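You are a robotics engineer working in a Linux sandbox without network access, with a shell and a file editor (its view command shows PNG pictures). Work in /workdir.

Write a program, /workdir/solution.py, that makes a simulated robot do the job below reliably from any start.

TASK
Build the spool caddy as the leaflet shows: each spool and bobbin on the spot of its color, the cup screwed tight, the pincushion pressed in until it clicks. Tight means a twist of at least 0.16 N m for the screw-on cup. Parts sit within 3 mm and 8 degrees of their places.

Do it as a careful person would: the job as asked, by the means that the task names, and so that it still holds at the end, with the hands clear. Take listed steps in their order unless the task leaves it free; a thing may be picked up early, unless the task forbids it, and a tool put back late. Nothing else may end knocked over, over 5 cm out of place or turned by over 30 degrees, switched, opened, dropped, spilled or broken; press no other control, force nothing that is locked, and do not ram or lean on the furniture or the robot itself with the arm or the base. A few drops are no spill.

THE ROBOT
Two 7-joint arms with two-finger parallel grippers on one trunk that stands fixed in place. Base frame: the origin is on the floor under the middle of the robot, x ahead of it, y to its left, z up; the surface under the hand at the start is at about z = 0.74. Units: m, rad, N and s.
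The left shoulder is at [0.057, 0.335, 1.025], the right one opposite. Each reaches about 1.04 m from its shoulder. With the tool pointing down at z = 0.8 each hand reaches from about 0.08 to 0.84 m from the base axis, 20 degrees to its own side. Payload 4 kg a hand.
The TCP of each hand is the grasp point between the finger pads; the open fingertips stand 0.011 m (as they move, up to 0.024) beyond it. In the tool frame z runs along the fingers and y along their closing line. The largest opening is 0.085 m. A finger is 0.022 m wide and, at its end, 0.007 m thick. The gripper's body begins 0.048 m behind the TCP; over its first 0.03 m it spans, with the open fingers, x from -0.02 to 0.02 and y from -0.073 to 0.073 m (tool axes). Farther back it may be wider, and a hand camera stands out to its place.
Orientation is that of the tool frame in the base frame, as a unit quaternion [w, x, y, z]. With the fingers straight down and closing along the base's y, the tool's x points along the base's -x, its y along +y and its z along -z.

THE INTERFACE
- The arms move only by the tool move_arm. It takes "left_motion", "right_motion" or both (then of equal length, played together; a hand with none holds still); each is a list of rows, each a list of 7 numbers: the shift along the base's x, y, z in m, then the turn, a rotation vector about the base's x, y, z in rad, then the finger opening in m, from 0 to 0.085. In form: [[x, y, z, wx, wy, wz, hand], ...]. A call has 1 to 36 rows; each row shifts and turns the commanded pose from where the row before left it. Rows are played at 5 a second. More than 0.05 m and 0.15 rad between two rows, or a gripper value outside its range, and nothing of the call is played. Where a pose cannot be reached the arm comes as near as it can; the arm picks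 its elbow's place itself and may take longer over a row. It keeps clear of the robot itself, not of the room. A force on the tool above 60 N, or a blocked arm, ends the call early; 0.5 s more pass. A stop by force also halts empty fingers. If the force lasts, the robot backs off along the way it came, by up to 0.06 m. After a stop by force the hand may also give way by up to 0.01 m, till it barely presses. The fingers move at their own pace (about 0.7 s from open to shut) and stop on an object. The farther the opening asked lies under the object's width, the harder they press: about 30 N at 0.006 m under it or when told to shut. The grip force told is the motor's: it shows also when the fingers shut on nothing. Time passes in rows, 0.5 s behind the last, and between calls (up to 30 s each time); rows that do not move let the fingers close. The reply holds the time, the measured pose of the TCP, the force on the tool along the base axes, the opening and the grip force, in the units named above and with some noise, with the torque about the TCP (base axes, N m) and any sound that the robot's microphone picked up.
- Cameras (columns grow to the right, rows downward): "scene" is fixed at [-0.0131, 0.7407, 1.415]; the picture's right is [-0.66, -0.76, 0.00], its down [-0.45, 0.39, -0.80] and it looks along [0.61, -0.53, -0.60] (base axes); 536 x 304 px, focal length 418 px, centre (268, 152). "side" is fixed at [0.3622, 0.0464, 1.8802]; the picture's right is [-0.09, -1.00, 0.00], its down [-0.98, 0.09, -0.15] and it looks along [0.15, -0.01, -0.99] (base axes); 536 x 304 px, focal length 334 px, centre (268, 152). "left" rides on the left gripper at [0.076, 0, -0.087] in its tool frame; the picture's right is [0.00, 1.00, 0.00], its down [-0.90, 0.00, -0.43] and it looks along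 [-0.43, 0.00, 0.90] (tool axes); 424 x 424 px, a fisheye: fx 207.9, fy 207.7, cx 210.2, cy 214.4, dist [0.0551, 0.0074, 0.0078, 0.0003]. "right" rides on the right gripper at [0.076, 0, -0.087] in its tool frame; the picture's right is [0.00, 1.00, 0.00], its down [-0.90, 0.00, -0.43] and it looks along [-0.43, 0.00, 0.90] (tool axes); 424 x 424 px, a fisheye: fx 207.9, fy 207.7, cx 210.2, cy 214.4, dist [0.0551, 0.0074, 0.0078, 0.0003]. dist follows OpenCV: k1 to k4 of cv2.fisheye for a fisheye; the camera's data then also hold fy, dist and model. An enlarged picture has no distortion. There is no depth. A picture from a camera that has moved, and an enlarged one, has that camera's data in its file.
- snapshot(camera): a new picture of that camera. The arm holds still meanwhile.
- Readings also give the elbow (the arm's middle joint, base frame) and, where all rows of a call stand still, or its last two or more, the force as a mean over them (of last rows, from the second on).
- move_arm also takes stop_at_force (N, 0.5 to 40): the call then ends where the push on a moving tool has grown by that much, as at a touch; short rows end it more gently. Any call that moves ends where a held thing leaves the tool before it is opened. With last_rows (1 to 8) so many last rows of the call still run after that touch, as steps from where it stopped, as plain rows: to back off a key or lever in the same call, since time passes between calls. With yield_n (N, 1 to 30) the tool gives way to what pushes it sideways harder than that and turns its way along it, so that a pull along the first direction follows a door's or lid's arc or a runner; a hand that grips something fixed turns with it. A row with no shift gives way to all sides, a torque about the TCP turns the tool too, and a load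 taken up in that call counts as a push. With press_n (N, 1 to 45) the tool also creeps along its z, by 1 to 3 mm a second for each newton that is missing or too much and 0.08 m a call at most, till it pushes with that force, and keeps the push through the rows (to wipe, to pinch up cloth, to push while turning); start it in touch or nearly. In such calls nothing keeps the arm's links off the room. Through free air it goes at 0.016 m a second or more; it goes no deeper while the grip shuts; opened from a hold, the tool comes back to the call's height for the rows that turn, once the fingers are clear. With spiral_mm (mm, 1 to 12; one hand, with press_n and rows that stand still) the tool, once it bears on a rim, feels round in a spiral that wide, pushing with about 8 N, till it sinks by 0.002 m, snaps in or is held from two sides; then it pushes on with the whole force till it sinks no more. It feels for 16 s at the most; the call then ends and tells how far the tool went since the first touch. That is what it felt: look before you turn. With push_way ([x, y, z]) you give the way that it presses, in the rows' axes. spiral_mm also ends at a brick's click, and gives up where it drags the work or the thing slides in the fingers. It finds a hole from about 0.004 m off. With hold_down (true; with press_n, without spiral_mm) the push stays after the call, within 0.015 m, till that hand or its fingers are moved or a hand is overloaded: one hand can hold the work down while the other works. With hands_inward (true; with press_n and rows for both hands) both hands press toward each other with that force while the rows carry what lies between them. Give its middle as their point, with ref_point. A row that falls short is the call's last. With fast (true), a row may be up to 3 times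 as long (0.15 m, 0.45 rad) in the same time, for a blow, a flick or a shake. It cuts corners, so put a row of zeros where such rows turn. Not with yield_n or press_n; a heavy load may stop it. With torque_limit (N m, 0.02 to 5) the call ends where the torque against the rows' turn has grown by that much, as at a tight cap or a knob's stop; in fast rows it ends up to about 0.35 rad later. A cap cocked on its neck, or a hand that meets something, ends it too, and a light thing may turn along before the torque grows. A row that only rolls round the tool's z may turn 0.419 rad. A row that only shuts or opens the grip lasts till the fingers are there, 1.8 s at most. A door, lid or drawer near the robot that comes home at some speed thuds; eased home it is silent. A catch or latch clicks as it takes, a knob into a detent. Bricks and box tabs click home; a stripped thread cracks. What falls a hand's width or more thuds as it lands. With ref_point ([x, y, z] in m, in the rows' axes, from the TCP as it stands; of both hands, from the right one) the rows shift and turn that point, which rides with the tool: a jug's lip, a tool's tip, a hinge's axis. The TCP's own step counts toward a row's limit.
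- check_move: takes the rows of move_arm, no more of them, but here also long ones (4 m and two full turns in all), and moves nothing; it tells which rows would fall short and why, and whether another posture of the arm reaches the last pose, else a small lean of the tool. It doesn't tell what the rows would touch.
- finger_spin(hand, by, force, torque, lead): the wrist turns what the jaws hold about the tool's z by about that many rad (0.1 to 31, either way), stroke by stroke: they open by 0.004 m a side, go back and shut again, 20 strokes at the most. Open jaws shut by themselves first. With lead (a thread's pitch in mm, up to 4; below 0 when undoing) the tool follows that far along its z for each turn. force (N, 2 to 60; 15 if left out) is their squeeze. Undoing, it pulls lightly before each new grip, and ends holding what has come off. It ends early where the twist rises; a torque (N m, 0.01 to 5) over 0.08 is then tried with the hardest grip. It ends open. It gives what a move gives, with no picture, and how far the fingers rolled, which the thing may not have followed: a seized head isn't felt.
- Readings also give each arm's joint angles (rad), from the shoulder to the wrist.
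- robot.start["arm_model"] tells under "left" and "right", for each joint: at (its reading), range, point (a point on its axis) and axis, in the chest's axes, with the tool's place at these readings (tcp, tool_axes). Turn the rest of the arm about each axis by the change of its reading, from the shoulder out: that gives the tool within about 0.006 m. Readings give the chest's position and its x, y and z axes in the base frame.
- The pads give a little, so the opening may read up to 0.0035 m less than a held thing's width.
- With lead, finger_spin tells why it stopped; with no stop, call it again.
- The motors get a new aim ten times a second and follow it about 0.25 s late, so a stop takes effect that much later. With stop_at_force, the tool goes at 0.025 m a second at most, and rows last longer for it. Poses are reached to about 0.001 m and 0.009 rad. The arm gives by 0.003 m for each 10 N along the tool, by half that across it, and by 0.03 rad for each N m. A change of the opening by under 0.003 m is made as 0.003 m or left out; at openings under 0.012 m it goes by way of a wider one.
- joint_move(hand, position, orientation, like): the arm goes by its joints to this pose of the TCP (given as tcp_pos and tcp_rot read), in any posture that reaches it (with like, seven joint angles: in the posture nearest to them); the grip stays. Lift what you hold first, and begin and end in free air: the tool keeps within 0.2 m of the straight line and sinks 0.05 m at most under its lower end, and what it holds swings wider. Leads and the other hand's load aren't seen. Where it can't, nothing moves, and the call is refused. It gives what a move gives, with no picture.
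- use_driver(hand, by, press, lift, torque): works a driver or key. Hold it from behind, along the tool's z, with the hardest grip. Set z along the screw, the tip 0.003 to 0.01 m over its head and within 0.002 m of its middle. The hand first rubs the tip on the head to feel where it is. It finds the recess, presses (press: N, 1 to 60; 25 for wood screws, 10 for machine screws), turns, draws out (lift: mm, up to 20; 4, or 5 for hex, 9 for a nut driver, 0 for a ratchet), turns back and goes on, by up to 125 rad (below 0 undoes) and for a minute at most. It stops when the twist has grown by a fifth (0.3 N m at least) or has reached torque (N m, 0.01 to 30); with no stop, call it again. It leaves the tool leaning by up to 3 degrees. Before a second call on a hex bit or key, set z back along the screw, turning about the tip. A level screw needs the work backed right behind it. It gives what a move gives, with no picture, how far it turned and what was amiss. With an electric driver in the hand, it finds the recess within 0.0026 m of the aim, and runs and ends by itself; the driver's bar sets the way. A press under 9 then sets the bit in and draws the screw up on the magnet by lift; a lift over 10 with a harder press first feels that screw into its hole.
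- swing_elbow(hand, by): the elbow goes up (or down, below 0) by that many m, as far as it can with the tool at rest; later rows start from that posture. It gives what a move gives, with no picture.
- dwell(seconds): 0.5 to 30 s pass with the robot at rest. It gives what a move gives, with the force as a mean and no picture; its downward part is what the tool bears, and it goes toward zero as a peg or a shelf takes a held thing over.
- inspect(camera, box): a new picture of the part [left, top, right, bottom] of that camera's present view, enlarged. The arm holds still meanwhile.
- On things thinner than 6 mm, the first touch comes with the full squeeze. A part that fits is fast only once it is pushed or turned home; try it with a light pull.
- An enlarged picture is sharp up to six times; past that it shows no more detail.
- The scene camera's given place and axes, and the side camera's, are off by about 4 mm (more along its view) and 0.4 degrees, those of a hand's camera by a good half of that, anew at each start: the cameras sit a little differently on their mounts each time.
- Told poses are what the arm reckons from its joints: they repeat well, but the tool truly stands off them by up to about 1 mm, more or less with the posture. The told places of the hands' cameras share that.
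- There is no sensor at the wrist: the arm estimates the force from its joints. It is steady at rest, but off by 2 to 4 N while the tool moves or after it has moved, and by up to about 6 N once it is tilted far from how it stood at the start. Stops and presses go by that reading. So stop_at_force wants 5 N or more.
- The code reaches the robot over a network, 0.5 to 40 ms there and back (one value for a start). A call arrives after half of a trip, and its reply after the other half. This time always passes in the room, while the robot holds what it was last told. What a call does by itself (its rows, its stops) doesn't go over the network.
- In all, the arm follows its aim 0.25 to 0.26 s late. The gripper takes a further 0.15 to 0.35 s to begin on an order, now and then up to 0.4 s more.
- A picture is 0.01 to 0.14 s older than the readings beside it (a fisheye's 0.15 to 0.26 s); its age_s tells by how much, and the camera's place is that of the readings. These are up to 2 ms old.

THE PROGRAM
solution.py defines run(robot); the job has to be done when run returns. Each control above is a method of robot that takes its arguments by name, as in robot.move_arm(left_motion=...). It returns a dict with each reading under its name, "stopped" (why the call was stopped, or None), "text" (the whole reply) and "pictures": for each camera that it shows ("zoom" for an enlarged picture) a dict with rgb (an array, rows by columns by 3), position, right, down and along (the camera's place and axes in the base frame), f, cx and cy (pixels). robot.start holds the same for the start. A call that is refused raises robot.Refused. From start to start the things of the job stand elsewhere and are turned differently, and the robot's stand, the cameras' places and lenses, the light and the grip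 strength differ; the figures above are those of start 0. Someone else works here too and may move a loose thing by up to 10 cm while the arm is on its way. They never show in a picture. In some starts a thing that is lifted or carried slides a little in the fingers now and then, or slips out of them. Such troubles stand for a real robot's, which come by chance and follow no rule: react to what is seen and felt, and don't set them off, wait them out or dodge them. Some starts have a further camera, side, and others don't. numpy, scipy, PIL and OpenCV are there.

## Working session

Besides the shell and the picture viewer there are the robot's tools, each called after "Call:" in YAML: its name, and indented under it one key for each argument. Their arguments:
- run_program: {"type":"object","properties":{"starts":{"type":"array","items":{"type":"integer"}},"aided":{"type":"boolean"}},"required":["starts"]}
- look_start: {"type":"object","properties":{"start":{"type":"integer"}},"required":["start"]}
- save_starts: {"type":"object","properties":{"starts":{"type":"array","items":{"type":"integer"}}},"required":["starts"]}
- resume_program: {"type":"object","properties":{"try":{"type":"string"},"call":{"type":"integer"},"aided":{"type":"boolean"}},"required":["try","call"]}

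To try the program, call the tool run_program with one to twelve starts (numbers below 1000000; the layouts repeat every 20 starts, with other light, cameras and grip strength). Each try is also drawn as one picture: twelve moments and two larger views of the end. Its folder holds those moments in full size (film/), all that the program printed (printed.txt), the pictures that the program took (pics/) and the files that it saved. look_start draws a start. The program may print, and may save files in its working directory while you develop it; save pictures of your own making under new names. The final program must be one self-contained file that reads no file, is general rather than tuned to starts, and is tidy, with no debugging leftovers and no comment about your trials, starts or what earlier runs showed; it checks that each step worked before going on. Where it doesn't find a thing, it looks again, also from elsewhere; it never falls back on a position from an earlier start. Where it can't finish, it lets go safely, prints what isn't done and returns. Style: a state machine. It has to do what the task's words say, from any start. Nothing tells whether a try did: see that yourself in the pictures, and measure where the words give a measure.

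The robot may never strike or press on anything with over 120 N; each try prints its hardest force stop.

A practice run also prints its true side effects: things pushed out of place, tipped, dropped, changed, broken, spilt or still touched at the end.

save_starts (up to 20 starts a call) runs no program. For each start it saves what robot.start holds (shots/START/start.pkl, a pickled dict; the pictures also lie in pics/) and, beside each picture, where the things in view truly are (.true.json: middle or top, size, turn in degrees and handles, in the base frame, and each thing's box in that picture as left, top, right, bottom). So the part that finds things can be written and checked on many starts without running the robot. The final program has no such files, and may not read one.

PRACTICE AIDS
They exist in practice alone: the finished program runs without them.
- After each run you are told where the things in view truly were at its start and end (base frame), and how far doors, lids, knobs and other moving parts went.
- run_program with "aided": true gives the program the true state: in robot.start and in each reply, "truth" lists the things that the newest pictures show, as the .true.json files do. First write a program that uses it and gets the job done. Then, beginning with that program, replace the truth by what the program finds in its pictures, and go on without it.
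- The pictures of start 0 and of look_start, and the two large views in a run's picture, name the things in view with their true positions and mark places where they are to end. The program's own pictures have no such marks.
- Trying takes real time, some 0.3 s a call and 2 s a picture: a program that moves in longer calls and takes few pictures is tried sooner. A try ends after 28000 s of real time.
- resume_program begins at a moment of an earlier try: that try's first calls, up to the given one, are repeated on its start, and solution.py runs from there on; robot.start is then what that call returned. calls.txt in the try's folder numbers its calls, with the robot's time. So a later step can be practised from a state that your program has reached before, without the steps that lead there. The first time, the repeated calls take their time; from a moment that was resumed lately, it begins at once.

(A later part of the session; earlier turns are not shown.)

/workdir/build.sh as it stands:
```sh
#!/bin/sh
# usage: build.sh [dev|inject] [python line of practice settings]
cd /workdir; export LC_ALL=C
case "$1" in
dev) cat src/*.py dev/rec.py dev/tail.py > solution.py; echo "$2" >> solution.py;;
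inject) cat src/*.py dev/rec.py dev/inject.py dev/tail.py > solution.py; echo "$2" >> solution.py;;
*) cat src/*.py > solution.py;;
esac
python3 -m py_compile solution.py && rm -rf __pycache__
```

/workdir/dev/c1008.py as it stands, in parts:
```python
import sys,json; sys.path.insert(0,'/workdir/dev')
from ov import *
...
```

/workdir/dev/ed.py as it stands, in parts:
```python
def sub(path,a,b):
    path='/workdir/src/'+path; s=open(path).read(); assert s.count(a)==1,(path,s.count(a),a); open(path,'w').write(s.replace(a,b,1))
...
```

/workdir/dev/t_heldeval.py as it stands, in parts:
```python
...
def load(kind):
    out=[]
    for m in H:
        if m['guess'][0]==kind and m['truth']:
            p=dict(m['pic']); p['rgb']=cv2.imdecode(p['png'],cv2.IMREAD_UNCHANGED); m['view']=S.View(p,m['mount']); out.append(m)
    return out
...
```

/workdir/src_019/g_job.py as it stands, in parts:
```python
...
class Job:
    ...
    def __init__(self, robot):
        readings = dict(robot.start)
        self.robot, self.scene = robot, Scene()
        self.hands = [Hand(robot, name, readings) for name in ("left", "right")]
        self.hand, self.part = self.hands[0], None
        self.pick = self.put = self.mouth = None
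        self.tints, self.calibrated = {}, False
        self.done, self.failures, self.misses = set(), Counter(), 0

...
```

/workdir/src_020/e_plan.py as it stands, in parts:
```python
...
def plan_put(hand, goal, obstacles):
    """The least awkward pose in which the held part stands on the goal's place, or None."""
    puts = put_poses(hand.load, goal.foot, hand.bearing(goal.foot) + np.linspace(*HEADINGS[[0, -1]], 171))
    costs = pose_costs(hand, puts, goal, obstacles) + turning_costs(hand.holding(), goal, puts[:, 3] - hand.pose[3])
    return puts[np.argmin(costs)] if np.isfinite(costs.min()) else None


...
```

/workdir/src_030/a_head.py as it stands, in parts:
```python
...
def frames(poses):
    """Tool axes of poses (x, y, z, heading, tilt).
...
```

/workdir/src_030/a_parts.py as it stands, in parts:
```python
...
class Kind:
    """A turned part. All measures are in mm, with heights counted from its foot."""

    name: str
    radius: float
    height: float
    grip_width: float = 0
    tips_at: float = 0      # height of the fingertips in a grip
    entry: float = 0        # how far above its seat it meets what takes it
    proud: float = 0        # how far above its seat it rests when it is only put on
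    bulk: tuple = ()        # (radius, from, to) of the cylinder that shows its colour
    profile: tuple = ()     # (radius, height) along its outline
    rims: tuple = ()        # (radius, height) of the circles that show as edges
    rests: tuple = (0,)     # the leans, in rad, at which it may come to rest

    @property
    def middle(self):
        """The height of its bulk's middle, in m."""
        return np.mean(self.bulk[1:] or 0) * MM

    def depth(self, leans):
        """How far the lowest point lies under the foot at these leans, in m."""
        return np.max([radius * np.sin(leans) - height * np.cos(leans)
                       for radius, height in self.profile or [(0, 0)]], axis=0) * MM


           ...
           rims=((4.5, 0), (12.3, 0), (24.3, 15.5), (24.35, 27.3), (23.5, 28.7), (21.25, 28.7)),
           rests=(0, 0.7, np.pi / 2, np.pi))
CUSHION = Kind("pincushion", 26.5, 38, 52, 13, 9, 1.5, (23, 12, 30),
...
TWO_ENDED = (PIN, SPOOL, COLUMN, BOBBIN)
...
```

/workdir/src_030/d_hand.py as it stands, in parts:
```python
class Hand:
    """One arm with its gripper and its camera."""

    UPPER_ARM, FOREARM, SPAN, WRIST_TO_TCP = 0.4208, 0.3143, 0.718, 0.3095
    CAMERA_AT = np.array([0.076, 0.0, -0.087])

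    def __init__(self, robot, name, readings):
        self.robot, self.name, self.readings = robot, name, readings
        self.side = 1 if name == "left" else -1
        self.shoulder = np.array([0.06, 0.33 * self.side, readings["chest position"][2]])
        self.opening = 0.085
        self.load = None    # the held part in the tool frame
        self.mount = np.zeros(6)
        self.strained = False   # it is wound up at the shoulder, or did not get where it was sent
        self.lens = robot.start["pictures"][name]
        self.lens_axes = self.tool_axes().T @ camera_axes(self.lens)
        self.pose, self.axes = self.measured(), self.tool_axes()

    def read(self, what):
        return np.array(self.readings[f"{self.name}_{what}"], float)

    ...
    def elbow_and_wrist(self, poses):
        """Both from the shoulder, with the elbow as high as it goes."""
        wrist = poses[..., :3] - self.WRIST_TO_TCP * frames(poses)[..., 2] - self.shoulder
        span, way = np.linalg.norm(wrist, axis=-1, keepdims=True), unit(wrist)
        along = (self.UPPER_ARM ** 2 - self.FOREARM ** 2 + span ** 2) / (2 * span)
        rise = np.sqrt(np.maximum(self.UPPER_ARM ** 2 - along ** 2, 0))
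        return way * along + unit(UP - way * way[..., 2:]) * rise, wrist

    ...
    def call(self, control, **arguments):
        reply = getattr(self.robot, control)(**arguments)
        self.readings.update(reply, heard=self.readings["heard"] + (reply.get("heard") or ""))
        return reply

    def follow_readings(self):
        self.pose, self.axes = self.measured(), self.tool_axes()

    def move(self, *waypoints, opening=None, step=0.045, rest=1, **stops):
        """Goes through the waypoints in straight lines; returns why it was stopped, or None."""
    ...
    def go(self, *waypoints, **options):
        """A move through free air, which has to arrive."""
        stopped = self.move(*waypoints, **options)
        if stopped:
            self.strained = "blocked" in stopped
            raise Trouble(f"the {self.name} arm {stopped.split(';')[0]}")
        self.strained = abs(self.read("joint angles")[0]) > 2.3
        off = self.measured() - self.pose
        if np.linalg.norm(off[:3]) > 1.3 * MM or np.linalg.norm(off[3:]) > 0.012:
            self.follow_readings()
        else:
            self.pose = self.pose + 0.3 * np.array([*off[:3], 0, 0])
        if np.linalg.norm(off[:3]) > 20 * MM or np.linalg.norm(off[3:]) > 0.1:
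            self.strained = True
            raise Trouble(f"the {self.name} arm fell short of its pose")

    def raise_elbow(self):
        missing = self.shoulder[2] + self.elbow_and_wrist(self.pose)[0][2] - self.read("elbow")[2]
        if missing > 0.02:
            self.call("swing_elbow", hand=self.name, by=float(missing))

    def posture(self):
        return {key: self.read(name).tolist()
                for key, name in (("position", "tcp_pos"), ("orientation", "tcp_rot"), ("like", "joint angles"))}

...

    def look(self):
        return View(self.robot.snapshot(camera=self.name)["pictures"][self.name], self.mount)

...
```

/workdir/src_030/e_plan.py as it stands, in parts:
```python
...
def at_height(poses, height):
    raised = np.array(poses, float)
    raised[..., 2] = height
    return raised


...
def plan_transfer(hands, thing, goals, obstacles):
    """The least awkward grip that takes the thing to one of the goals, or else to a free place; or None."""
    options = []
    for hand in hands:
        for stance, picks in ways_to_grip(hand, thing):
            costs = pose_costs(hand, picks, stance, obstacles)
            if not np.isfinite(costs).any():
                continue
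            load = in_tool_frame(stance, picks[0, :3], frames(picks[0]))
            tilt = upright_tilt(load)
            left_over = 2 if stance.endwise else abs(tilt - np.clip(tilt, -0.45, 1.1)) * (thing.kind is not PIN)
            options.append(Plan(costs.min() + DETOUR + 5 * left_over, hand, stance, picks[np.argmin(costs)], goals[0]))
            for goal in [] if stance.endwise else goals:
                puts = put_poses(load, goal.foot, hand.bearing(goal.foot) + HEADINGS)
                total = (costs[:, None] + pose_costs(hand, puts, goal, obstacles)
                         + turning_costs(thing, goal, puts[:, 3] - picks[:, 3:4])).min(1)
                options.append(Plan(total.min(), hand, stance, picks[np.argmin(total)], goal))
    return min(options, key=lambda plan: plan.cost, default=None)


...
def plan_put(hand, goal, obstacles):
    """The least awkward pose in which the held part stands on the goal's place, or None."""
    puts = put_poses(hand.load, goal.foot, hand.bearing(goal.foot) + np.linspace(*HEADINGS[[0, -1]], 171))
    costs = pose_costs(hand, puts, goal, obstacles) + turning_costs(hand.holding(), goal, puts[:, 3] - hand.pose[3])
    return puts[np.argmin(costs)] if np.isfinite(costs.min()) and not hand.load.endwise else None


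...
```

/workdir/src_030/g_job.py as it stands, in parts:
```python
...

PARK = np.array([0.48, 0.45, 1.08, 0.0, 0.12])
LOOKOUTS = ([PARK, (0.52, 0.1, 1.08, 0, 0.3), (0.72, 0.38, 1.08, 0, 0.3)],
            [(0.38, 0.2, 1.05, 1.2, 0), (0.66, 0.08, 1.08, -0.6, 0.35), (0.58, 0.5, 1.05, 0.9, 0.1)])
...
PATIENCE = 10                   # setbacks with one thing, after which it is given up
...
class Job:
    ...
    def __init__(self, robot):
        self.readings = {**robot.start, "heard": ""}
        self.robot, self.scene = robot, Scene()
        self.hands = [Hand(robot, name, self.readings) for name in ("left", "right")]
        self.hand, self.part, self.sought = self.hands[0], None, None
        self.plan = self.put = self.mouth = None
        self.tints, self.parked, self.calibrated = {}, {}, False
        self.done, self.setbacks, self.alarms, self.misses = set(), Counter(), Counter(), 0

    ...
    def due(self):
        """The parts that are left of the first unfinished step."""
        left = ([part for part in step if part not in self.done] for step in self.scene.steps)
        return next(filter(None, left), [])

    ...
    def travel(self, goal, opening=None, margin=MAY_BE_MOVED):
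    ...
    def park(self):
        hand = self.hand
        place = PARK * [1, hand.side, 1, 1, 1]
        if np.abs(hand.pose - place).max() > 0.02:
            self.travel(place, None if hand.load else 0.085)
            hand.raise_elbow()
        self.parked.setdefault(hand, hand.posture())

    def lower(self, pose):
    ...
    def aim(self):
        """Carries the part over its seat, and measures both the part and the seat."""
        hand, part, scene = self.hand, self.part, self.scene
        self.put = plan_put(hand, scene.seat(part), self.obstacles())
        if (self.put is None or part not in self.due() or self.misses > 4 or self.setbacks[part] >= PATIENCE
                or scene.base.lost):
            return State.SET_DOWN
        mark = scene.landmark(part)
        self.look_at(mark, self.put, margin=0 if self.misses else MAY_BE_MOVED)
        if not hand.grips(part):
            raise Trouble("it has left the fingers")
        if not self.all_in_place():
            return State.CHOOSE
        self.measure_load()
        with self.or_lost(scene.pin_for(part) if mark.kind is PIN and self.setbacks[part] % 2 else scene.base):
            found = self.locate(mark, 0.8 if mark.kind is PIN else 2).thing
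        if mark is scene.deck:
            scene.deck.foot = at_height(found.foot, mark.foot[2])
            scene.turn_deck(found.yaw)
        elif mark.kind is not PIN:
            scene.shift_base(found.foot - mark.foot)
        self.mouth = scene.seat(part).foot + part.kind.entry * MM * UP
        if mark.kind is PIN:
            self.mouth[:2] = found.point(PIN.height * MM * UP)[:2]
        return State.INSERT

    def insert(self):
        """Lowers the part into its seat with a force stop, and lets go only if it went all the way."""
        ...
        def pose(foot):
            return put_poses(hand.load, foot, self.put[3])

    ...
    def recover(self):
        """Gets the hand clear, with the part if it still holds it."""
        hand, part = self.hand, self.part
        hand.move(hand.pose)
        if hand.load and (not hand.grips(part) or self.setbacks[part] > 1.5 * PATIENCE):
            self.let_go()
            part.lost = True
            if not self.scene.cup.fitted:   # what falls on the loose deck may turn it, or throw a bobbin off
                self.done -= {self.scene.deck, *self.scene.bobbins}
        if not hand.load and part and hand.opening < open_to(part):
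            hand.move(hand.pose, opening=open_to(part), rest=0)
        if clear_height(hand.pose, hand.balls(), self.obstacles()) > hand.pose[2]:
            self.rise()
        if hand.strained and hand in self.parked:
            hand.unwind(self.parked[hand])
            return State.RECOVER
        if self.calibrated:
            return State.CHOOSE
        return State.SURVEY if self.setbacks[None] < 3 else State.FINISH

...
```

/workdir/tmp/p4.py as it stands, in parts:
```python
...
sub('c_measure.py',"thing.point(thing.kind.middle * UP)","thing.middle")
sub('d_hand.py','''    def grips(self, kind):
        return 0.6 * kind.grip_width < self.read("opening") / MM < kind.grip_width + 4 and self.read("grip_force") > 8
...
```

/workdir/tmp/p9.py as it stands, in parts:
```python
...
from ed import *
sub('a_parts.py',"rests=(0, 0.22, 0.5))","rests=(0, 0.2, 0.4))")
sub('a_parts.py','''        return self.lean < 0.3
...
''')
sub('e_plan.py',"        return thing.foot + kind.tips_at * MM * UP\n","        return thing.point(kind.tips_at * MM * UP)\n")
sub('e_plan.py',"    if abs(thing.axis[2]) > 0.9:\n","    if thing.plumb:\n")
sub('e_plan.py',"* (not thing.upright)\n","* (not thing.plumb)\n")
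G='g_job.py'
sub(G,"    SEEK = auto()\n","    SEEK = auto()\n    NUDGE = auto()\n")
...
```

```bash
cd /workdir && python3 - <<'E'
import glob,pickle,numpy as np
Q=[];P=[]
for f in sorted(glob.glob('shots/*/start.pkl')):
    s=pickle.load(open(f,'rb'))
    for h in('left','right'):
        Q.append(s[h+'_joint angles']);P.append(s[h+'_tcp_pos'])
        if abs(Q[-1][0])>1.3 or Q[-1][1]<0: print(f,h,Q[-1])
Q=np.array(Q);print(len(Q),Q.min(0),Q.max(0)); P=np.array(P); print(P.min(0),P.max(0))
print([j['range'] for j in s['arm_model']['left']['joints']] if 'joints' in s['arm_model']['left'] else s['arm_model']['left'].keys())
E
python3 - <<'E'
import sys; sys.path.insert(0,'/workdir/dev')
from ed import *
sub('a_parts.py','rests=(0, 0.7, np.pi / 2, np.pi))','rests=(0, 0.94, np.pi / 2, np.pi))')
sub('a_parts.py','''    @property
    def bottom(self):''','''    @property
    def awkward(self):
        """Whether it has to be put down and taken afresh before it goes on the caddy."""
        return self.endwise or not (self.upright or self.kind in TWO_ENDED)

    @property
    def bottom(self):''')
sub('e_plan.py','for goal in [] if stance.endwise else goals:','for goal in [] if stance.awkward else goals:')
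sub('e_plan.py',' if np.isfinite(costs.min()) and not hand.load.endwise else None',' if np.isfinite(costs.min()) else None')
sub('g_job.py','''        if (self.put is None or part not in self.due() or self.misses > 4 or self.setbacks[part] >= PATIENCE
                or scene.base.lost):''','''        if (self.put is None or part.awkward or part not in self.due() or self.misses > 4
                or self.setbacks[part] >= PATIENCE or scene.base.lost):''')
sub('d_hand.py','''    CAMERA_AT = np.array([0.076, 0.0, -0.087])
''','''    CAMERA_AT = np.array([0.076, 0.0, -0.087])
    PARK = np.array([0.48, 0.45, 1.08, 0.0, 0.12])      # for the left hand
    EASY = [-0.3, 0.22, 0.0, 1.5, 0.0, 1.3, 0.3]        # joint angles there that leave the most room to move
''')
sub('d_hand.py','''        self.opening = 0.085
        self.load''','''        self.parking = self.PARK * [1, self.side, 1, 1, 1]
        self.opening = 0.085
        self.load''')
sub('d_hand.py','abs(self.read("joint angles")[0]) > 2.3','abs(self.read("joint angles")[0]) > 2.1')
between_src=open('/workdir/src/d_hand.py').read()
a=between_src.index('    def raise_elbow(self):'); b=between_src.index('    def look(self):')
new='''    def relax(self):
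        """Brings the parked arm into its easy posture, with the elbow high."""
        if self.strained or np.abs(self.read("joint angles") - self.EASY).max() > 1.5:
            self.unwind()
        missing = self.shoulder[2] + self.elbow_and_wrist(self.pose)[0][2] - self.read("elbow")[2]
        if missing > 0.02:
            self.call("swing_elbow", hand=self.name, by=float(missing))

    def unwind(self):
        """Goes by its joints from high over the table to its parking place."""
        self.strained = False
        self.move(at_height(self.pose, max(self.pose[2], self.parking[2])))
        x, y, z, w = Rotation.from_matrix(frames(self.parking)).as_quat().tolist()
        self.call("joint_move", hand=self.name, position=self.parking[:3].tolist(), orientation=[w, x, y, z],
                  like=self.EASY)
        self.follow_readings()

'''
open('/workdir/src/d_hand.py','w').write(between_src[:a]+new+between_src[b:])
sub('g_job.py','''PARK = np.array([0.48, 0.45, 1.08, 0.0, 0.12])
LOOKOUTS = ([PARK,''','''LOOKOUTS = ([Hand.PARK,''')
sub('g_job.py','self.tints, self.parked, self.calibrated = {}, {}, False','self.tints, self.calibrated = {}, False')
sub('g_job.py','''        place = PARK * [1, hand.side, 1, 1, 1]
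        if np.abs(hand.pose - place).max() > 0.02:
            self.travel(place, None if hand.load else 0.085)
            hand.raise_elbow()
        self.parked.setdefault(hand, hand.posture())
''','''        if np.abs(hand.pose - hand.parking).max() > 0.02:
            self.travel(hand.parking, None if hand.load else 0.085)
            hand.relax()
''')
sub('g_job.py','''        if hand.strained and hand in self.parked:
            hand.unwind(self.parked[hand])
''','''        if hand.strained:
            hand.unwind()
''')
E
grep -n "PARK\|raise_elbow" src/*.py dev/inject.py dev/tail.py | cut -c1-140; cat dev/inject.py
```

```text
80 [-0.983  0.182 -1.655  1.237 -0.536  1.197 -2.592] [0.632 0.74  1.122 1.604 0.709 1.627 2.793]
[ 0.3737 -0.3698  0.9859] [0.565  0.4217 1.09  ]
dict_keys(['at', 'range', 'point', 'axis', 'slides', 'tcp', 'tool_axes'])
src/d_hand.py:6:    PARK = np.array([0.48, 0.45, 1.08, 0.0, 0.12])      # for the left hand
src/d_hand.py:13:        self.parking = self.PARK * [1, self.side, 1, 1, 1]
src/g_job.py:3:LOOKOUTS = ([Hand.PARK, (0.52, 0.1, 1.08, 0, 0.3), (0.72, 0.38, 1.08, 0, 0.3)],
ODDS={PIN:0.5,SPOOL:0.5,BOBBIN:0.5,COLUMN:.7,DECK:.7,CUP:.7,CUSHION:.7}; AGAIN={}; SKIP=()
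def inject(job,rec):
    """Practice only: lets go of carried parts now and then, to exercise the recovery."""
    rng=np.random.default_rng(int(rec.start['left_tcp_pos'][0]*1e4)); sc=job.scene; fate={}; again=Counter(); real=rec.__getattr__('move_arm')
    def move_arm(**k):
        h=job.hand; key=h.name+'_motion'; part=job.part
        if h.load and (part not in fate or (fate[part] is None and job.state=='grip' and again[part]<AGAIN.get(part.kind,0))):
            p=ODDS.get(part.kind,0); again[part]+=part in fate
            fate[part]=rng.choice(['grip','aim','insert'],p=[0.2,0.75,0.05]) if rng.uniform()<p else None
        if h.load and fate[part]==job.state:
            fate[part]=None; rows=k[key]; n=len(rows) if job.state=='grip' else rng.integers(1,len(rows)+1)
            rows=rows[:n]; w=part.width+0.008; m=min(n,3)
            rows=[r[:6]+[w if i>=n-m else r[6]] for i,r in enumerate(rows)]+[[0]*6+[w]]*(2 if n<34 else 0)
            real(**{key:rows}); r=real(**{key:[[0]*7]}); say('   INJECTED',part,job.state)
            return dict(r,stopped='stopped: let go for practice')
        return real(**k)
    rec.move_arm=move_arm
    _finish=job.finish
    def finish():
        step=next((s for s in sc.steps if not job.done.issuperset(s)),[])
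        left=[p for p in step if p not in job.done]
        if left and left[0].kind in (PIN,SPOOL,BOBBIN) and not sc.base.lost:
            for p in left:
                print('GAVE UP',p,None if p.foot is None else np.round(p.point(p.kind.middle*UP),3),np.round(p.axis,2),'lost' if p.lost else '',job.setbacks[p]); job.done.add(p); job.setbacks[p]=PATIENCE
                if p.kind is PIN: job.done.add(sc.spools[COLOURS.index(p.colour)])
            return State.CHOOSE
        return _finish()
    job.finish=finish
    for p in sc.parts:
        if p.kind in SKIP: job.done.add(p)
```

```bash
cd /workdir && sed -i 's/p=\[0.2,0.75,0.05\]/p=WHEN/; s/; SKIP=()/; SKIP=(); WHEN=[0.2,0.75,0.05]/' dev/inject.py && ./build.sh inject "ODDS={CUP:1,CUSHION:1}; AGAIN={CUP:2,CUSHION:1}; SKIP=(PIN,SPOOL,BOBBIN); WHEN=[0.5,0.5,0]" && echo ok
```

```text
ok
```

Call:
run_program:
  starts: [1007,1008,106,109,241,253]
  aided: true

```text
start 1007: the program ran to its end; ended at 996 s after 505 calls; force stops 0; side effects: none; picture: runs/034_start1007/film.png
truly, at the start (base frame, m): caddy base middle [0.713, 0.08, 0.815], turned -95.0 degrees; quilting spool middle [0.73, 0.493, 0.762], turned -33.0 degrees; plastic bobbin middle [0.596, -0.381, 0.746], turned 141.0 degrees; quilting spool middle [0.665, 0.498, 0.762], turned 152.0 degrees; plastic bobbin middle [0.909, -0.284, 0.746], turned -37.0 degrees; quilting spool middle [0.577, 0.0, 0.762], turned 124.0 degrees; plastic bobbin middle [0.598, -0.249, 0.746], turned -11.0 degrees; quilting spool middle [0.869, 0.437, 0.762], turned 147.0 degrees; plastic bobbin middle [0.473, -0.028, 0.746], turned 86.0 degrees; spool pin middle [0.668, 0.304, 0.778], turned -126.0 degrees; quilting spool middle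 [0.513, 0.459, 0.762], turned -19.0 degrees; plastic bobbin middle [0.54, -0.299, 0.746], turned -111.0 degrees; turned column middle [0.509, -0.185, 0.783], turned 9.0 degrees; bobbin deck middle [0.752, -0.109, 0.755], turned 11.0 degrees; screw-on cup middle [0.758, -0.313, 0.754], turned -128.0 degrees; caddy pincushion middle [0.767, 0.228, 0.759], turned 84.0 degrees
truly, at the end (base frame, m): caddy base middle [0.715, 0.08, 0.815], turned -102.0 degrees; spool pin middle [0.753, 0.42, 0.778], turned -126.0 degrees; quilting spool middle [0.73, 0.493, 0.762], turned -33.0 degrees; plastic bobbin middle [0.683, 0.065, 0.859], turned 75.0 degrees; spool pin middle [0.732, 0.391, 0.778], turned -126.0 degrees; quilting spool middle [0.665, 0.498, 0.762], turned 152.0 degrees; plastic bobbin middle [0.719, 0.046, 0.859], turned -3.0 degrees; spool pin middle [0.71, 0.362, 0.778], turned -126.0 degrees; quilting spool middle [0.577, 0.0, 0.762], turned 124.0 degrees; plastic bobbin middle [0.748, 0.074, 0.859], turned 18.0 degrees; spool pin middle [0.689, 0.333, 0.778], turned -126.0 degrees; quilting spool middle [0.869, 0.437, 0.762], turned 147.0 degrees; plastic bobbin middle [0.731, 0.111, 0.859], turned 60.0 degrees; spool pin middle [0.668, 0.304, 0.778], turned -126.0 degrees; quilting spool middle [0.513, 0.459, 0.762], turned -19.0 degrees; plastic bobbin middle [0.691, 0.106, 0.859], turned -120.0 degrees
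grip (cup): the right arm stopped: let go for practice
grip (red bobbin): the fingers did not close on the red bobbin
grip (cup): the right arm stopped: let go for practice
aim (cup): the right arm stopped: let go for practice
grip (pincushion): the left arm stopped: let go for practice
grip (pincushion): the left arm stopped: let go for practice
The caddy is built.

start 1008: the program ran to its end; ended at 882 s after 422 calls; force stops 0; side effects: none; picture: runs/034_start1008/film.png
truly, at the start (base frame, m): caddy base middle [0.597, 0.005, 0.815], turned -80.0 degrees; spool pin middle [0.665, 0.378, 0.778], turned -95.0 degrees; quilting spool middle [0.956, 0.377, 0.762], turned 128.0 degrees; plastic bobbin middle [0.646, -0.235, 0.746], turned 44.0 degrees; spool pin middle [0.662, 0.342, 0.778], turned -95.0 degrees; quilting spool middle [0.82, 0.32, 0.762], turned 165.0 degrees; plastic bobbin middle [0.536, -0.25, 0.746], turned -174.0 degrees; spool pin middle [0.659, 0.306, 0.778], turned -95.0 degrees; quilting spool middle [0.756, 0.101, 0.762], turned 32.0 degrees; plastic bobbin middle [0.769, -0.419, 0.746], turned 1.0 degrees; spool pin middle [0.656, 0.27, 0.778], turned -95.0 degrees; quilting spool middle [0.654, 0.177, 0.762], turned -120.0 degrees; plastic bobbin middle [0.62, -0.135, 0.746], turned -159.0 degrees; spool pin middle [0.653, 0.235, 0.778], turned -95.0 degrees; quilting spool middle [0.724, 0.364, 0.762], turned 95.0 degrees; plastic bobbin middle [0.604, -0.322, 0.746], turned -12.0 degrees
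truly, at the end (base frame, m): caddy base middle [0.599, 0.004, 0.815], turned -81.0 degrees; spool pin middle [0.665, 0.378, 0.778], turned -95.0 degrees; quilting spool middle [0.956, 0.377, 0.762], turned 128.0 degrees; plastic bobbin middle [0.575, -0.022, 0.859], turned 77.0 degrees; spool pin middle [0.662, 0.342, 0.778], turned -95.0 degrees; quilting spool middle [0.82, 0.32, 0.762], turned 165.0 degrees; plastic bobbin middle [0.616, -0.026, 0.859], turned 176.0 degrees; spool pin middle [0.659, 0.306, 0.778], turned -95.0 degrees; quilting spool middle [0.756, 0.101, 0.762], turned 32.0 degrees; plastic bobbin middle [0.633, 0.011, 0.859], turned 31.0 degrees; spool pin middle [0.656, 0.27, 0.778], turned -95.0 degrees; quilting spool middle [0.654, 0.177, 0.762], turned -120.0 degrees; plastic bobbin middle [0.603, 0.039, 0.859], turned 172.0 degrees; spool pin middle [0.653, 0.235, 0.778], turned -95.0 degrees; quilting spool middle [0.724, 0.364, 0.762], turned 95.0 degrees; plastic bobbin middle [0.568, 0.018, 0.859], turned -38.0 degrees
grip (cup): the right arm stopped: let go for practice
aim (cup): the right arm stopped: let go for practice
grip (cup): the left arm stopped: let go for practice
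grip (pincushion): the left arm stopped: let go for practice
grip (pincushion): the left arm stopped: let go for practice
The caddy is built.

start 106: the program ran to its end; ended at 1018 s after 487 calls; force stops 0; side effects: none; picture: runs/034_start106/film.png
truly, at the start (base frame, m): caddy base middle [0.609, -0.098, 0.815], turned -91.0 degrees; spool pin middle [0.571, 0.269, 0.778], turned -112.0 degrees; quilting spool middle [0.702, 0.345, 0.762], turned 46.0 degrees; plastic bobbin middle [0.494, -0.325, 0.746], turned 76.0 degrees; spool pin middle [0.558, 0.236, 0.778], turned -112.0 degrees; quilting spool middle [0.708, 0.15, 0.762], turned 172.0 degrees; plastic bobbin middle [0.426, -0.061, 0.746], turned 120.0 degrees; spool pin middle [0.545, 0.202, 0.778], turned -112.0 degrees; quilting spool middle [0.777, 0.182, 0.762], turned -2.0 degrees; plastic bobbin middle [0.774, -0.513, 0.746], turned -9.0 degrees; spool pin middle [0.531, 0.169, 0.778], turned -112.0 degrees; quilting spool middle [0.526, 0.056, 0.762], turned -118.0 degrees; plastic bobbin middle [0.502, -0.226, 0.746], turned -97.0 degrees; spool pin middle [0.518, 0.135, 0.778], turned -112.0 degrees; quilting spool middle [0.662, 0.071, 0.762], turned -45.0 degrees; plastic bobbin middle [0.592, -0.52, 0.746], turned 44.0 degrees
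truly, at the end (base frame, m): caddy base middle [0.608, -0.097, 0.815], turned -96.0 degrees; spool pin middle [0.571, 0.269, 0.778], turned -112.0 degrees; quilting spool middle [0.702, 0.345, 0.762], turned 46.0 degrees; plastic bobbin middle [0.578, -0.115, 0.859], turned 92.0 degrees; spool pin middle [0.558, 0.236, 0.778], turned -112.0 degrees; quilting spool middle [0.708, 0.15, 0.762], turned 172.0 degrees; plastic bobbin middle [0.617, -0.132, 0.859], turned 103.0 degrees; spool pin middle [0.545, 0.202, 0.778], turned -112.0 degrees; quilting spool middle [0.777, 0.182, 0.762], turned -2.0 degrees; plastic bobbin middle [0.643, -0.1, 0.859], turned 15.0 degrees; spool pin middle [0.531, 0.169, 0.778], turned -112.0 degrees; quilting spool middle [0.526, 0.056, 0.762], turned -118.0 degrees; plastic bobbin middle [0.622, -0.066, 0.859], turned -29.0 degrees; spool pin middle [0.518, 0.135, 0.778], turned -112.0 degrees; quilting spool middle [0.662, 0.071, 0.762], turned -45.0 degrees; plastic bobbin middle [0.583, -0.074, 0.859], turned 30.0 degrees
grip (cup): the right arm stopped: let go for practice
aim (cup): the right arm stopped: let go for practice
approach (cup): the cup does not show where it was expected
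aim (cup): the right arm stopped: let go for practice
grip (pincushion): the left arm stopped: let go for practice
grip (pincushion): the left arm stopped: let go for practice
The caddy is built.

start 109: the program ran to its end; ended at 1032 s after 482 calls; force stops 0; side effects: none; picture: runs/034_start109/film.png
truly, at the start (base frame, m): caddy base middle [0.644, -0.014, 0.815], turned -93.0 degrees; spool pin middle [0.635, 0.282, 0.778], turned -78.0 degrees; quilting spool middle [0.772, 0.223, 0.762], turned 50.0 degrees; plastic bobbin middle [0.629, -0.173, 0.746], turned -144.0 degrees; spool pin middle [0.642, 0.247, 0.778], turned -78.0 degrees; quilting spool middle [0.492, 0.164, 0.762], turned -139.0 degrees; plastic bobbin middle [0.77, -0.157, 0.746], turned -113.0 degrees; spool pin middle [0.65, 0.212, 0.778], turned -78.0 degrees; quilting spool middle [0.739, 0.462, 0.762], turned -150.0 degrees; plastic bobbin middle [0.737, -0.428, 0.746], turned -80.0 degrees; spool pin middle [0.657, 0.176, 0.778], turned -78.0 degrees; quilting spool middle [0.745, 0.306, 0.762], turned -45.0 degrees; plastic bobbin middle [0.688, -0.219, 0.746], turned 139.0 degrees; spool pin middle [0.665, 0.141, 0.778], turned -78.0 degrees; quilting spool middle [0.656, 0.43, 0.762], turned -163.0 degrees; plastic bobbin middle [0.509, 0.069, 0.746], turned 143.0 degrees
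truly, at the end (base frame, m): caddy base middle [0.643, -0.014, 0.815], turned -103.0 degrees; spool pin middle [0.635, 0.282, 0.778], turned -78.0 degrees; quilting spool middle [0.772, 0.223, 0.762], turned 50.0 degrees; plastic bobbin middle [0.612, -0.027, 0.859], turned -142.0 degrees; spool pin middle [0.642, 0.247, 0.778], turned -78.0 degrees; quilting spool middle [0.492, 0.164, 0.762], turned -139.0 degrees; plastic bobbin middle [0.647, -0.048, 0.859], turned 177.0 degrees; spool pin middle [0.65, 0.212, 0.778], turned -78.0 degrees; quilting spool middle [0.739, 0.462, 0.762], turned -150.0 degrees; plastic bobbin middle [0.678, -0.021, 0.859], turned -125.0 degrees; spool pin middle [0.657, 0.176, 0.778], turned -78.0 degrees; quilting spool middle [0.745, 0.306, 0.762], turned -45.0 degrees; plastic bobbin middle [0.662, 0.016, 0.859], turned 122.0 degrees; spool pin middle [0.665, 0.141, 0.778], turned -78.0 degrees; quilting spool middle [0.656, 0.43, 0.762], turned -163.0 degrees; plastic bobbin middle [0.621, 0.012, 0.859], turned -124.0 degrees
grip (cup): the right arm stopped: let go for practice
grip (cup): the right arm stopped: let go for practice
aim (cup): the right arm stopped: let go for practice
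grip (pincushion): the left arm stopped: let go for practice
aim (pincushion): the left arm stopped: let go for practice
The caddy is built.

start 241: the program ran to its end; ended at 650 s after 356 calls; force stops 0; side effects: none; picture: runs/034_start241/film.png
truly, at the start (base frame, m): caddy base middle [0.671, 0.14, 0.815], turned -91.0 degrees; spool pin middle [0.683, 0.44, 0.778], turned -70.0 degrees; quilting spool middle [0.823, 0.476, 0.762], turned 156.0 degrees; plastic bobbin middle [0.624, -0.229, 0.746], turned 157.0 degrees; spool pin middle [0.695, 0.406, 0.778], turned -70.0 degrees; quilting spool middle [0.542, 0.534, 0.762], turned -37.0 degrees; plastic bobbin middle [0.517, 0.041, 0.746], turned -4.0 degrees; spool pin middle [0.708, 0.372, 0.778], turned -70.0 degrees; quilting spool middle [0.892, 0.433, 0.762], turned 105.0 degrees; plastic bobbin middle [0.528, -0.255, 0.746], turned -178.0 degrees; spool pin middle [0.72, 0.339, 0.778], turned -70.0 degrees; quilting spool middle [0.544, 0.418, 0.762], turned -107.0 degrees; plastic bobbin middle [0.678, -0.17, 0.746], turned 123.0 degrees; spool pin middle [0.733, 0.305, 0.778], turned -70.0 degrees; quilting spool middle [0.6, 0.268, 0.762], turned 73.0 degrees; plastic bobbin middle [0.486, -0.105, 0.746], turned -173.0 degrees
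truly, at the end (base frame, m): caddy base middle [0.672, 0.14, 0.815], turned -91.0 degrees; spool pin middle [0.683, 0.44, 0.778], turned -70.0 degrees; quilting spool middle [0.823, 0.476, 0.762], turned 156.0 degrees; plastic bobbin middle [0.644, 0.12, 0.859], turned 101.0 degrees; spool pin middle [0.695, 0.406, 0.778], turned -70.0 degrees; quilting spool middle [0.542, 0.534, 0.762], turned -37.0 degrees; plastic bobbin middle [0.682, 0.106, 0.859], turned 2.0 degrees; spool pin middle [0.708, 0.372, 0.778], turned -70.0 degrees; quilting spool middle [0.892, 0.433, 0.762], turned 105.0 degrees; plastic bobbin middle [0.707, 0.139, 0.859], turned -118.0 degrees; spool pin middle [0.72, 0.339, 0.778], turned -70.0 degrees; quilting spool middle [0.544, 0.418, 0.762], turned -107.0 degrees; plastic bobbin middle [0.683, 0.173, 0.859], turned 78.0 degrees; spool pin middle [0.733, 0.305, 0.778], turned -70.0 degrees; quilting spool middle [0.6, 0.268, 0.762], turned 73.0 degrees; plastic bobbin middle [0.645, 0.16, 0.859], turned 173.0 degrees
grip (cup): the right arm stopped: let go for practice
grip (red bobbin): the fingers did not close on the red bobbin
grip (yellow bobbin): the left arm stopped in row 6 (left hand): the held thing left the tool
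aim (cup): the right arm stopped: let go for practice
aim (cup): the right arm stopped: let go for practice
The cup is nowhere to be seen.
The cup is nowhere to be seen.
GAVE UP red bobbin [0.643 0.12  0.859] [0. 0. 1.]  1
Not done: cup, pincushion

start 253: the program ran to its end; ended at 813 s after 366 calls; force stops 0; side effects: cad cup is still touched; picture: runs/034_start253/film.png
truly, at the start (base frame, m): caddy base middle [0.475, -0.041, 0.815], turned -71.0 degrees; spool pin middle [0.528, 0.275, 0.778], turned -86.0 degrees; quilting spool middle [0.615, 0.291, 0.762], turned 133.0 degrees; plastic bobbin middle [0.557, -0.251, 0.746], turned 119.0 degrees; spool pin middle [0.53, 0.239, 0.778], turned -86.0 degrees; quilting spool middle [0.797, 0.399, 0.762], turned -157.0 degrees; plastic bobbin middle [0.637, -0.012, 0.746], turned -41.0 degrees; spool pin middle [0.533, 0.203, 0.778], turned -86.0 degrees; quilting spool middle [0.692, -0.017, 0.762], turned -95.0 degrees; plastic bobbin middle [0.855, -0.347, 0.746], turned 51.0 degrees; spool pin middle [0.535, 0.167, 0.778], turned -86.0 degrees; quilting spool middle [0.721, 0.249, 0.762], turned 30.0 degrees; plastic bobbin middle [0.401, -0.282, 0.746], turned -37.0 degrees; spool pin middle [0.537, 0.131, 0.778], turned -86.0 degrees; quilting spool middle [0.658, 0.222, 0.762], turned 95.0 degrees; plastic bobbin middle [0.611, -0.298, 0.746], turned 169.0 degrees
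truly, at the end (base frame, m): caddy base middle [0.475, -0.041, 0.815], turned -71.0 degrees; spool pin middle [0.528, 0.275, 0.778], turned -86.0 degrees; quilting spool middle [0.615, 0.291, 0.762], turned 133.0 degrees; plastic bobbin middle [0.455, -0.069, 0.859], turned 162.0 degrees; spool pin middle [0.53, 0.239, 0.778], turned -86.0 degrees; quilting spool middle [0.797, 0.399, 0.762], turned -157.0 degrees; plastic bobbin middle [0.496, -0.069, 0.859], turned -43.0 degrees; spool pin middle [0.533, 0.203, 0.778], turned -86.0 degrees; quilting spool middle [0.692, -0.017, 0.762], turned -95.0 degrees; plastic bobbin middle [0.508, -0.03, 0.859], turned 64.0 degrees; spool pin middle [0.535, 0.167, 0.778], turned -86.0 degrees; quilting spool middle [0.721, 0.249, 0.762], turned 30.0 degrees; plastic bobbin middle [0.475, -0.006, 0.859], turned -121.0 degrees; spool pin middle [0.537, 0.131, 0.778], turned -86.0 degrees; quilting spool middle [0.658, 0.222, 0.762], turned 95.0 degrees; plastic bobbin middle [0.442, -0.031, 0.859], turned 143.0 degrees
grip (cup): the right arm stopped: let go for practice
grip (yellow bobbin): the fingers did not close on the yellow bobbin
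grip (cup): the right arm stopped: let go for practice
aim (cup): the right arm stopped: let go for practice
The cup is nowhere to be seen.
The cup is nowhere to be seen.
Not done: cup, pincushion
```

```bash
cd /workdir; for s in 253 241; do f=runs/034_start$s/log.txt; n=$(grep -n "INJECTED" $f | tail -1 | cut -d: -f1); echo "--- $s"; sed -n "$((n-14)),$((n+40))p" $f | sed -E 's/ q\[[^]]*\]//; s/F\[[^]]*\]//; s/move_arm //' | grep -v "snapshot" | awk '/M cup/{c++; if(c>8) next} {print}' | cut -c1-140; done
```

```text
--- 253
   plan cup right [0.772, -0.44, 0.776, -0.604, 0.25] lean 0.00  
== approach cup right
  #239 r n=13  t=432.8 p[0.7727, -0.44, 0.8469]  Tz0.07 op0.0585 g0.1  
  #241 inspect {'camera': 'right', 'box': [169, 183, 255, 269]}
    M cup q=0.93 d=[0.1, 0.2, -0.1] at=[0.7733, -0.4406, 0.7401] ax=[0.0, 0.0, 1.0] dyaw=0.000
== grip cup right
  #242 r n=3  t=434.2 p[0.7726, -0.4401, 0.847]  Tz0.07 op0.0585 g0.0  
  #243 r n=3 {'stop_at_force': 8} t=437.8 p[0.7717, -0.4397, 0.776]  Tz0.07 op0.0585 g0.0  
  #244 r n=1  t=439.6 p[0.7717, -0.4395, 0.7762]  Tz0.04 op0.0488 g41.3  
  #245 r n=6  t=441.5 p[0.7717, -0.4398, 0.847]  Tz-0.01 op0.0488 g41.4  
== aim cup right load z=0.8110 tilt=0.25
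  #246 r n=21  t=446.5 p[0.4004, 0.0173, 0.977]  Tz-0.02 op0.057 g0.0  thud
  #247 r n=1  t=448.0 p[0.4008, 0.0174, 0.9768]  Tz0.02 op0.0 g33.5  
   INJECTED cup aim
!! aim (cup): the right arm stopped: let go for practice
== recover cup right load z=0.9408 tilt=0.25
  #248 r n=2  t=449.0 p[0.4008, 0.0174, 0.9768]  Tz0.03 op0.0 g33.8  
  #249 r n=1  t=450.5 p[0.4008, 0.0174, 0.9768]  Tz0.03 op0.0592 g0.0  
  #250 r n=6  t=452.3 p[0.4005, 0.0169, 1.0469]  Tz0.1 op0.0592 g0.1  
== choose cup right
== seek cup right
  #251 r n=8  t=454.6 p[0.3485, 0.0494, 0.9512]  Tz0.2 op0.0851 g0.1  
  #253 r n=18  t=458.8 p[0.3509, -0.022, 0.9517]  Tz0.03 op0.0851 g0.0  
  #255 r n=20  t=463.4 p[0.4367, -0.0368, 0.9514]  Tz0.16 op0.0851 g0.0  
    S cup 0.87 [0.195, -0.088, 0.94, 2.775]
  #257 r n=28  t=469.9 p[0.1944, -0.0887, 0.8578]  Tz0.03 op0.0851 g0.0  
  #258 inspect {'camera': 'right', 'box': [157, 125, 263, 231]}
    S cup 0.31 [0.191, -0.078, 0.94, 2.486]
  #259 r n=9  t=480.0 p[0.1907, -0.0782, 0.8579]  Tz0.07 op0.0851 g0.1  
  #260 inspect {'camera': 'right', 'box': [157, 125, 263, 231]}
    S cup 0.29 [0.535, 0.263, 0.94, 0.182]
  #261 r n=19  t=491.9 p[0.4801, -0.4507, 1.0801]  Tz0.13 op0.0851 g0.0  
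  #262 l n=10  t=494.5 p[0.516, 0.2685, 0.8751]  Tz0.0 op0.0851 g0.1  
  #263 inspect {'camera': 'left', 'box': [155, 123, 269, 237]}
    M cup q=0.53 d=[0.0, -0.0, 0.1] at=[0.5567, 0.264, 0.781] ax=[-0.985, -0.059, 0.163] dyaw=-0.001
  #264 l n=10  t=504.5 p[0.4801, 0.4498, 1.0804]  Tz-0.17 op0.0851 g0.1  
  #266 l n=11  t=507.4 p[0.5201, 0.1002, 1.0803]  Tz-0.05 op0.0851 g0.0  
  #268 l n=11  t=510.2 p[0.7202, 0.38, 1.08]  Tz0.02 op0.0851 g0.0  
  #270 l n=9  t=512.6 p[0.4798, 0.4496, 1.08]  Tz0.0 op0.0851 g0.1  
  #271 r n=3  t=513.8 p[0.4801, -0.4504, 1.0802]  Tz-0.07 op0.0851 g0.0  
  #273 r n=11  t=516.6 p[0.5202, -0.0989, 1.0797]  Tz-0.01 op0.0851 g0.1  
  #275 r n=11  t=519.5 p[0.7205, -0.3802, 1.0798]  Tz-0.05 op0.0851 g0.1  
    S cup 0.58 [0.2, -0.1, 0.94, 3.114]
  #277 r n=22  t=525.0 p[0.1989, -0.1007, 0.8577]  Tz0.12 op0.0851 g0.1  
  #278 inspect {'camera': 'right', 'box': [157, 124, 265, 232]}
--- 241
   plan cup right [0.869, -0.23, 0.777, 0.575, 0.55] lean 0.00  
== approach cup right
  #268 r n=15  t=477.4 p[0.806, -0.271, 0.8474]  Tz-0.06 op0.0592 g0.0  
  #270 inspect {'camera': 'right', 'box': [168, 134, 250, 216]}
    M cup q=0.85 d=[-0.2, 0.2, 0.5] at=[0.8728, -0.2273, 0.7407] ax=[0.0, 0.0, 1.0] dyaw=0.000
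== grip cup right
  #271 r n=4  t=479.7 p[0.868, -0.2306, 0.847]  Tz0.02 op0.0592 g0.0  
  #272 r n=3 {'stop_at_force': 8} t=483.3 p[0.8684, -0.2312, 0.7771]  Tz0.09 op0.0592 g0.0  
  #273 r n=1  t=484.9 p[0.8682, -0.2308, 0.7774]  Tz-0.01 op0.0484 g42.0  
  #274 r n=6  t=487.4 p[0.8684, -0.2305, 0.8474]  Tz0.0 op0.0484 g42.7  
== aim cup right load z=0.8102 tilt=0.55
  #275 r n=19  t=491.9 p[0.5913, 0.1284, 0.9839]  Tz-0.02 op0.0568 g0.1  thud
  #276 r n=1  t=493.4 p[0.5914, 0.1283, 0.9839]  Tz-0.02 op0.0 g30.5  
   INJECTED cup aim
!! aim (cup): the right arm stopped: let go for practice
== recover cup right load z=0.9467 tilt=0.55
  #277 r n=2  t=494.3 p[0.5913, 0.1285, 0.984]  Tz-0.07 op0.0 g30.4  
  #278 r n=1  t=495.8 p[0.5913, 0.1284, 0.9839]  Tz-0.08 op0.0583 g0.0  
  #279 r n=6  t=497.6 p[0.5911, 0.1284, 1.0539]  Tz0.02 op0.0583 g0.1  
== choose cup right
== seek cup right
  #280 r n=13  t=500.8 p[0.5374, 0.1503, 0.9514]  Tz0.1 op0.0851 g0.1  
  #282 r n=16  t=504.6 p[0.5437, 0.0959, 0.9516]  Tz0.15 op0.0851 g0.0  
  #284 r n=18  t=508.8 p[0.6085, 0.0668, 0.9518]  Tz-0.03 op0.0851 g0.1  
    S cup 0.05 [0.733, 0.342, 0.94, 0.628]
  #286 r n=25  t=514.6 p[0.48, -0.4497, 1.0799]  Tz-0.06 op0.0851 g0.1  
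  #288 r n=11  t=518.1 p[0.5196, -0.1, 1.0802]  Tz0.01 op0.0851 g0.1  
  #290 r n=11  t=520.9 p[0.7205, -0.3808, 1.0803]  Tz-0.07 op0.0851 g0.0  
  #292 r n=9  t=523.2 p[0.4799, -0.4506, 1.0802]  Tz-0.04 op0.0851 g0.1  
  #293 l n=3  t=524.4 p[0.48, 0.4499, 1.0803]  Tz-0.24 op0.0851 g0.1  
  #295 l n=11  t=527.1 p[0.5197, 0.1, 1.0794]  Tz0.15 op0.0851 g0.1  
  #297 l n=11  t=529.9 p[0.7201, 0.3802, 1.0793]  Tz0.14 op0.0851 g0.2  
    S cup 0.07 [0.956, -0.586, 0.94, 0.471]
  #299 l n=16  t=534.2 p[0.3792, 0.2003, 1.0503]  Tz-0.07 op0.0851 g0.1  
  #301 l n=23  t=539.4 p[0.6604, 0.0804, 1.0799]  Tz0.1 op0.0851 g0.1  
  #303 l n=18  t=543.5 p[0.5802, 0.5, 1.0501]  Tz-0.11 op0.0851 g0.1  
  #305 l n=10  t=546.1 p[0.4803, 0.4497, 1.0799]  Tz-0.07 op0.0851 g0.1  
  #306 r n=14  t=549.5 p[0.3803, -0.2, 1.0504]  Tz0.08 op0.0851 g0.2  
  #308 r n=23  t=554.8 p[0.6602, -0.0799, 1.0807]  Tz-0.17 op0.0851 g0.0  
  #310 r n=18  t=558.9 p[0.5802, -0.5002, 1.0501]  Tz-0.05 op0.0851 g0.1  
```

View /workdir/runs/034_start253/film.png

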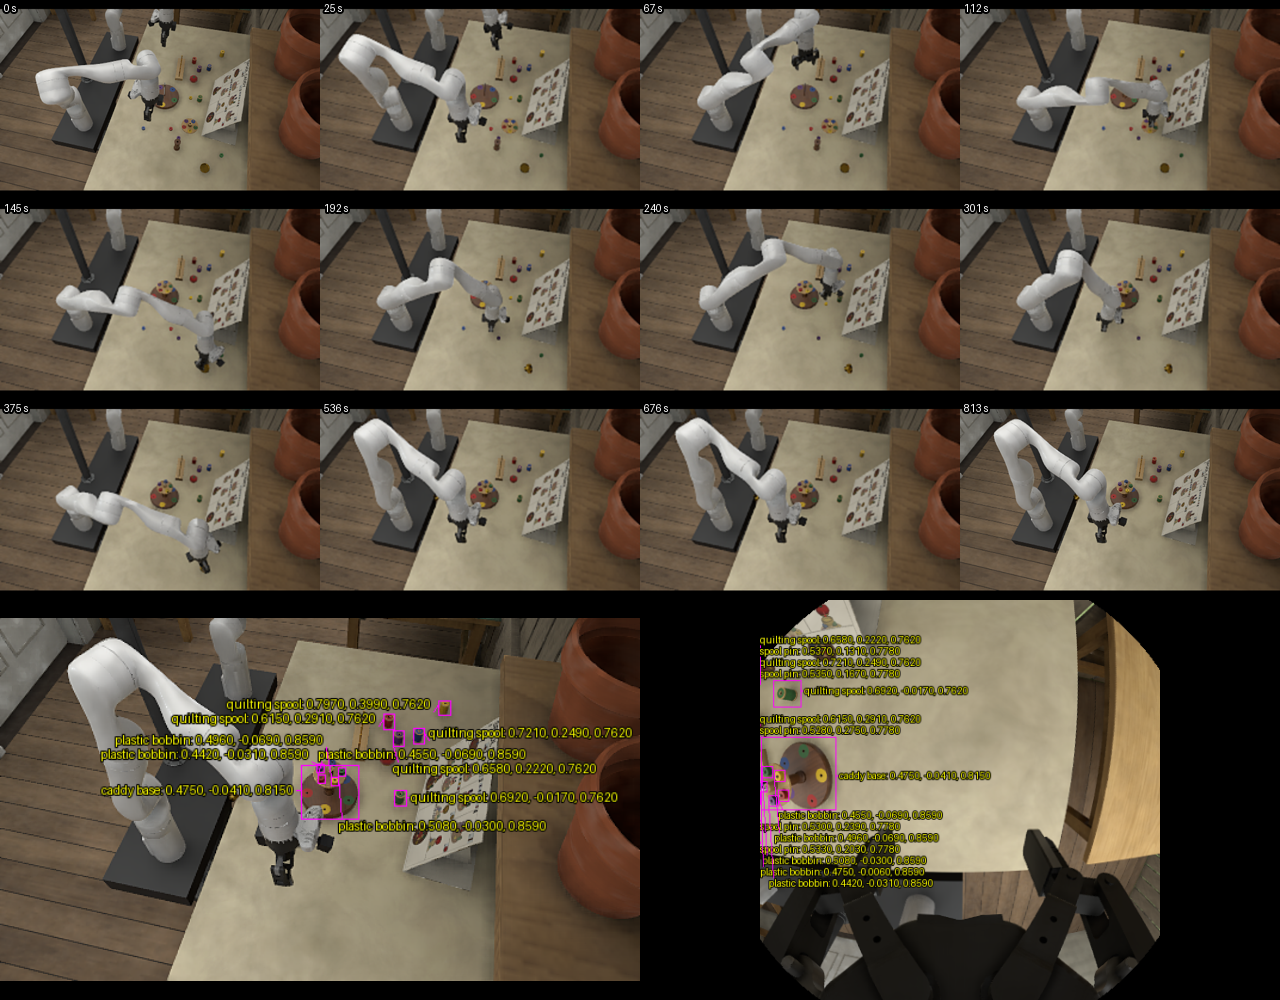

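```bash
cd /workdir && python3 - <<'E'
import pickle
for s in (241,253):
    L=pickle.load(open(f'runs/034_start{s}/log.pkl','rb')); last=None
    for i,(n,k,r) in enumerate(L):
        for t in r.get('truth') or []:
            if 'cup' in t['name'] and i>240:
                p=[round(x,2) for x in t.get('middle',t.get('top'))]
                if p!=last: print(s,i,p)
                last=p
E
for s in 1007 1008 106 109 241 253; do echo -n "$s: "; grep -E "FOUND (cup|pinc)|== set_down|== insert (cup|pinc)" runs/034_start$s/log.txt | tr -d '[],' | awk '/FOUND/{printf "%s%.2f ",substr($2,1,1),atan2(sqrt($6*$6+$7*$7),$8)} /set_down/{printf "SD "} /insert/{printf "INS(%s) ",$NF}'; echo; done; python3 dev/judge.py 034_start10 | head -4
```

```text
1007: c0.00 c0.00 c3.11 SD c0.00 INS(tilt=0.24) p0.00 p0.00 INS(tilt=0.26) INS(tilt=0.25) 
1008: c0.00 c3.11 c3.12 SD c0.00 INS(tilt=-0.01) p0.00 p0.00 INS(tilt=0.13) 
106: c0.00 c0.79 SD c3.10 c3.11 SD c0.00 c0.95 SD c0.00 INS(tilt=-0.21) p0.00 p0.00 INS(tilt=-0.39) INS(tilt=-0.38) 
109: c0.97 c0.00 c0.96 SD c0.00 INS(tilt=0.25) p0.00 p3.09 SD p1.07 SD p0.00 INS(tilt=0.25) 
241: c0.00 c0.00 
253: c0.95 c0.00 
034_start1007 thud,snap ins 11 seek 7 turn 1 screw 1 press 1 setd 1 Fmax 18 twist 22 [0.2, 0.34, 0.75, 0.34]
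034_start1008 thud,snap ins 9 seek 6 turn 1 screw 1 press 1 setd 1 Fmax 22 twist 12 [0.03, 0.23, 0.46, 0.66]
034_start106 thud,thud,snap ins 10 seek 9 turn 0 screw 1 press 1 setd 3 Fmax 21 twist 12 [0.19, 0.34, 0.55, 0.6]
034_start109 thud,thud,snap ins 9 seek 8 turn 1 screw 1 press 1 setd 3 Fmax 19 twist 15 [0.07, 0.34, 0.7, 0.5]
```

```bash
cd /workdir && ./build.sh && cp solution.py tmp/sol_035.py && awk 'length>120' solution.py | wc -l && python3 - <<'E'
import ast,re,collections
s=open('/workdir/solution.py').read(); t=ast.parse(s)
names=[n.name for n in ast.walk(t) if isinstance(n,(ast.FunctionDef,ast.ClassDef))]+[x.id for n in t.body if isinstance(n,ast.Assign) for x in ast.walk(n) if isinstance(x,ast.Name) and isinstance(x.ctx,ast.Store)]
print([n for n in set(names) if len(re.findall(r'\b'+n+r'\b',s,re.I))<2])
E
md5sum solution.py
```

```text
0
['__str__']
adec759b0a6a340bccd415bc6bd27474  solution.py
```

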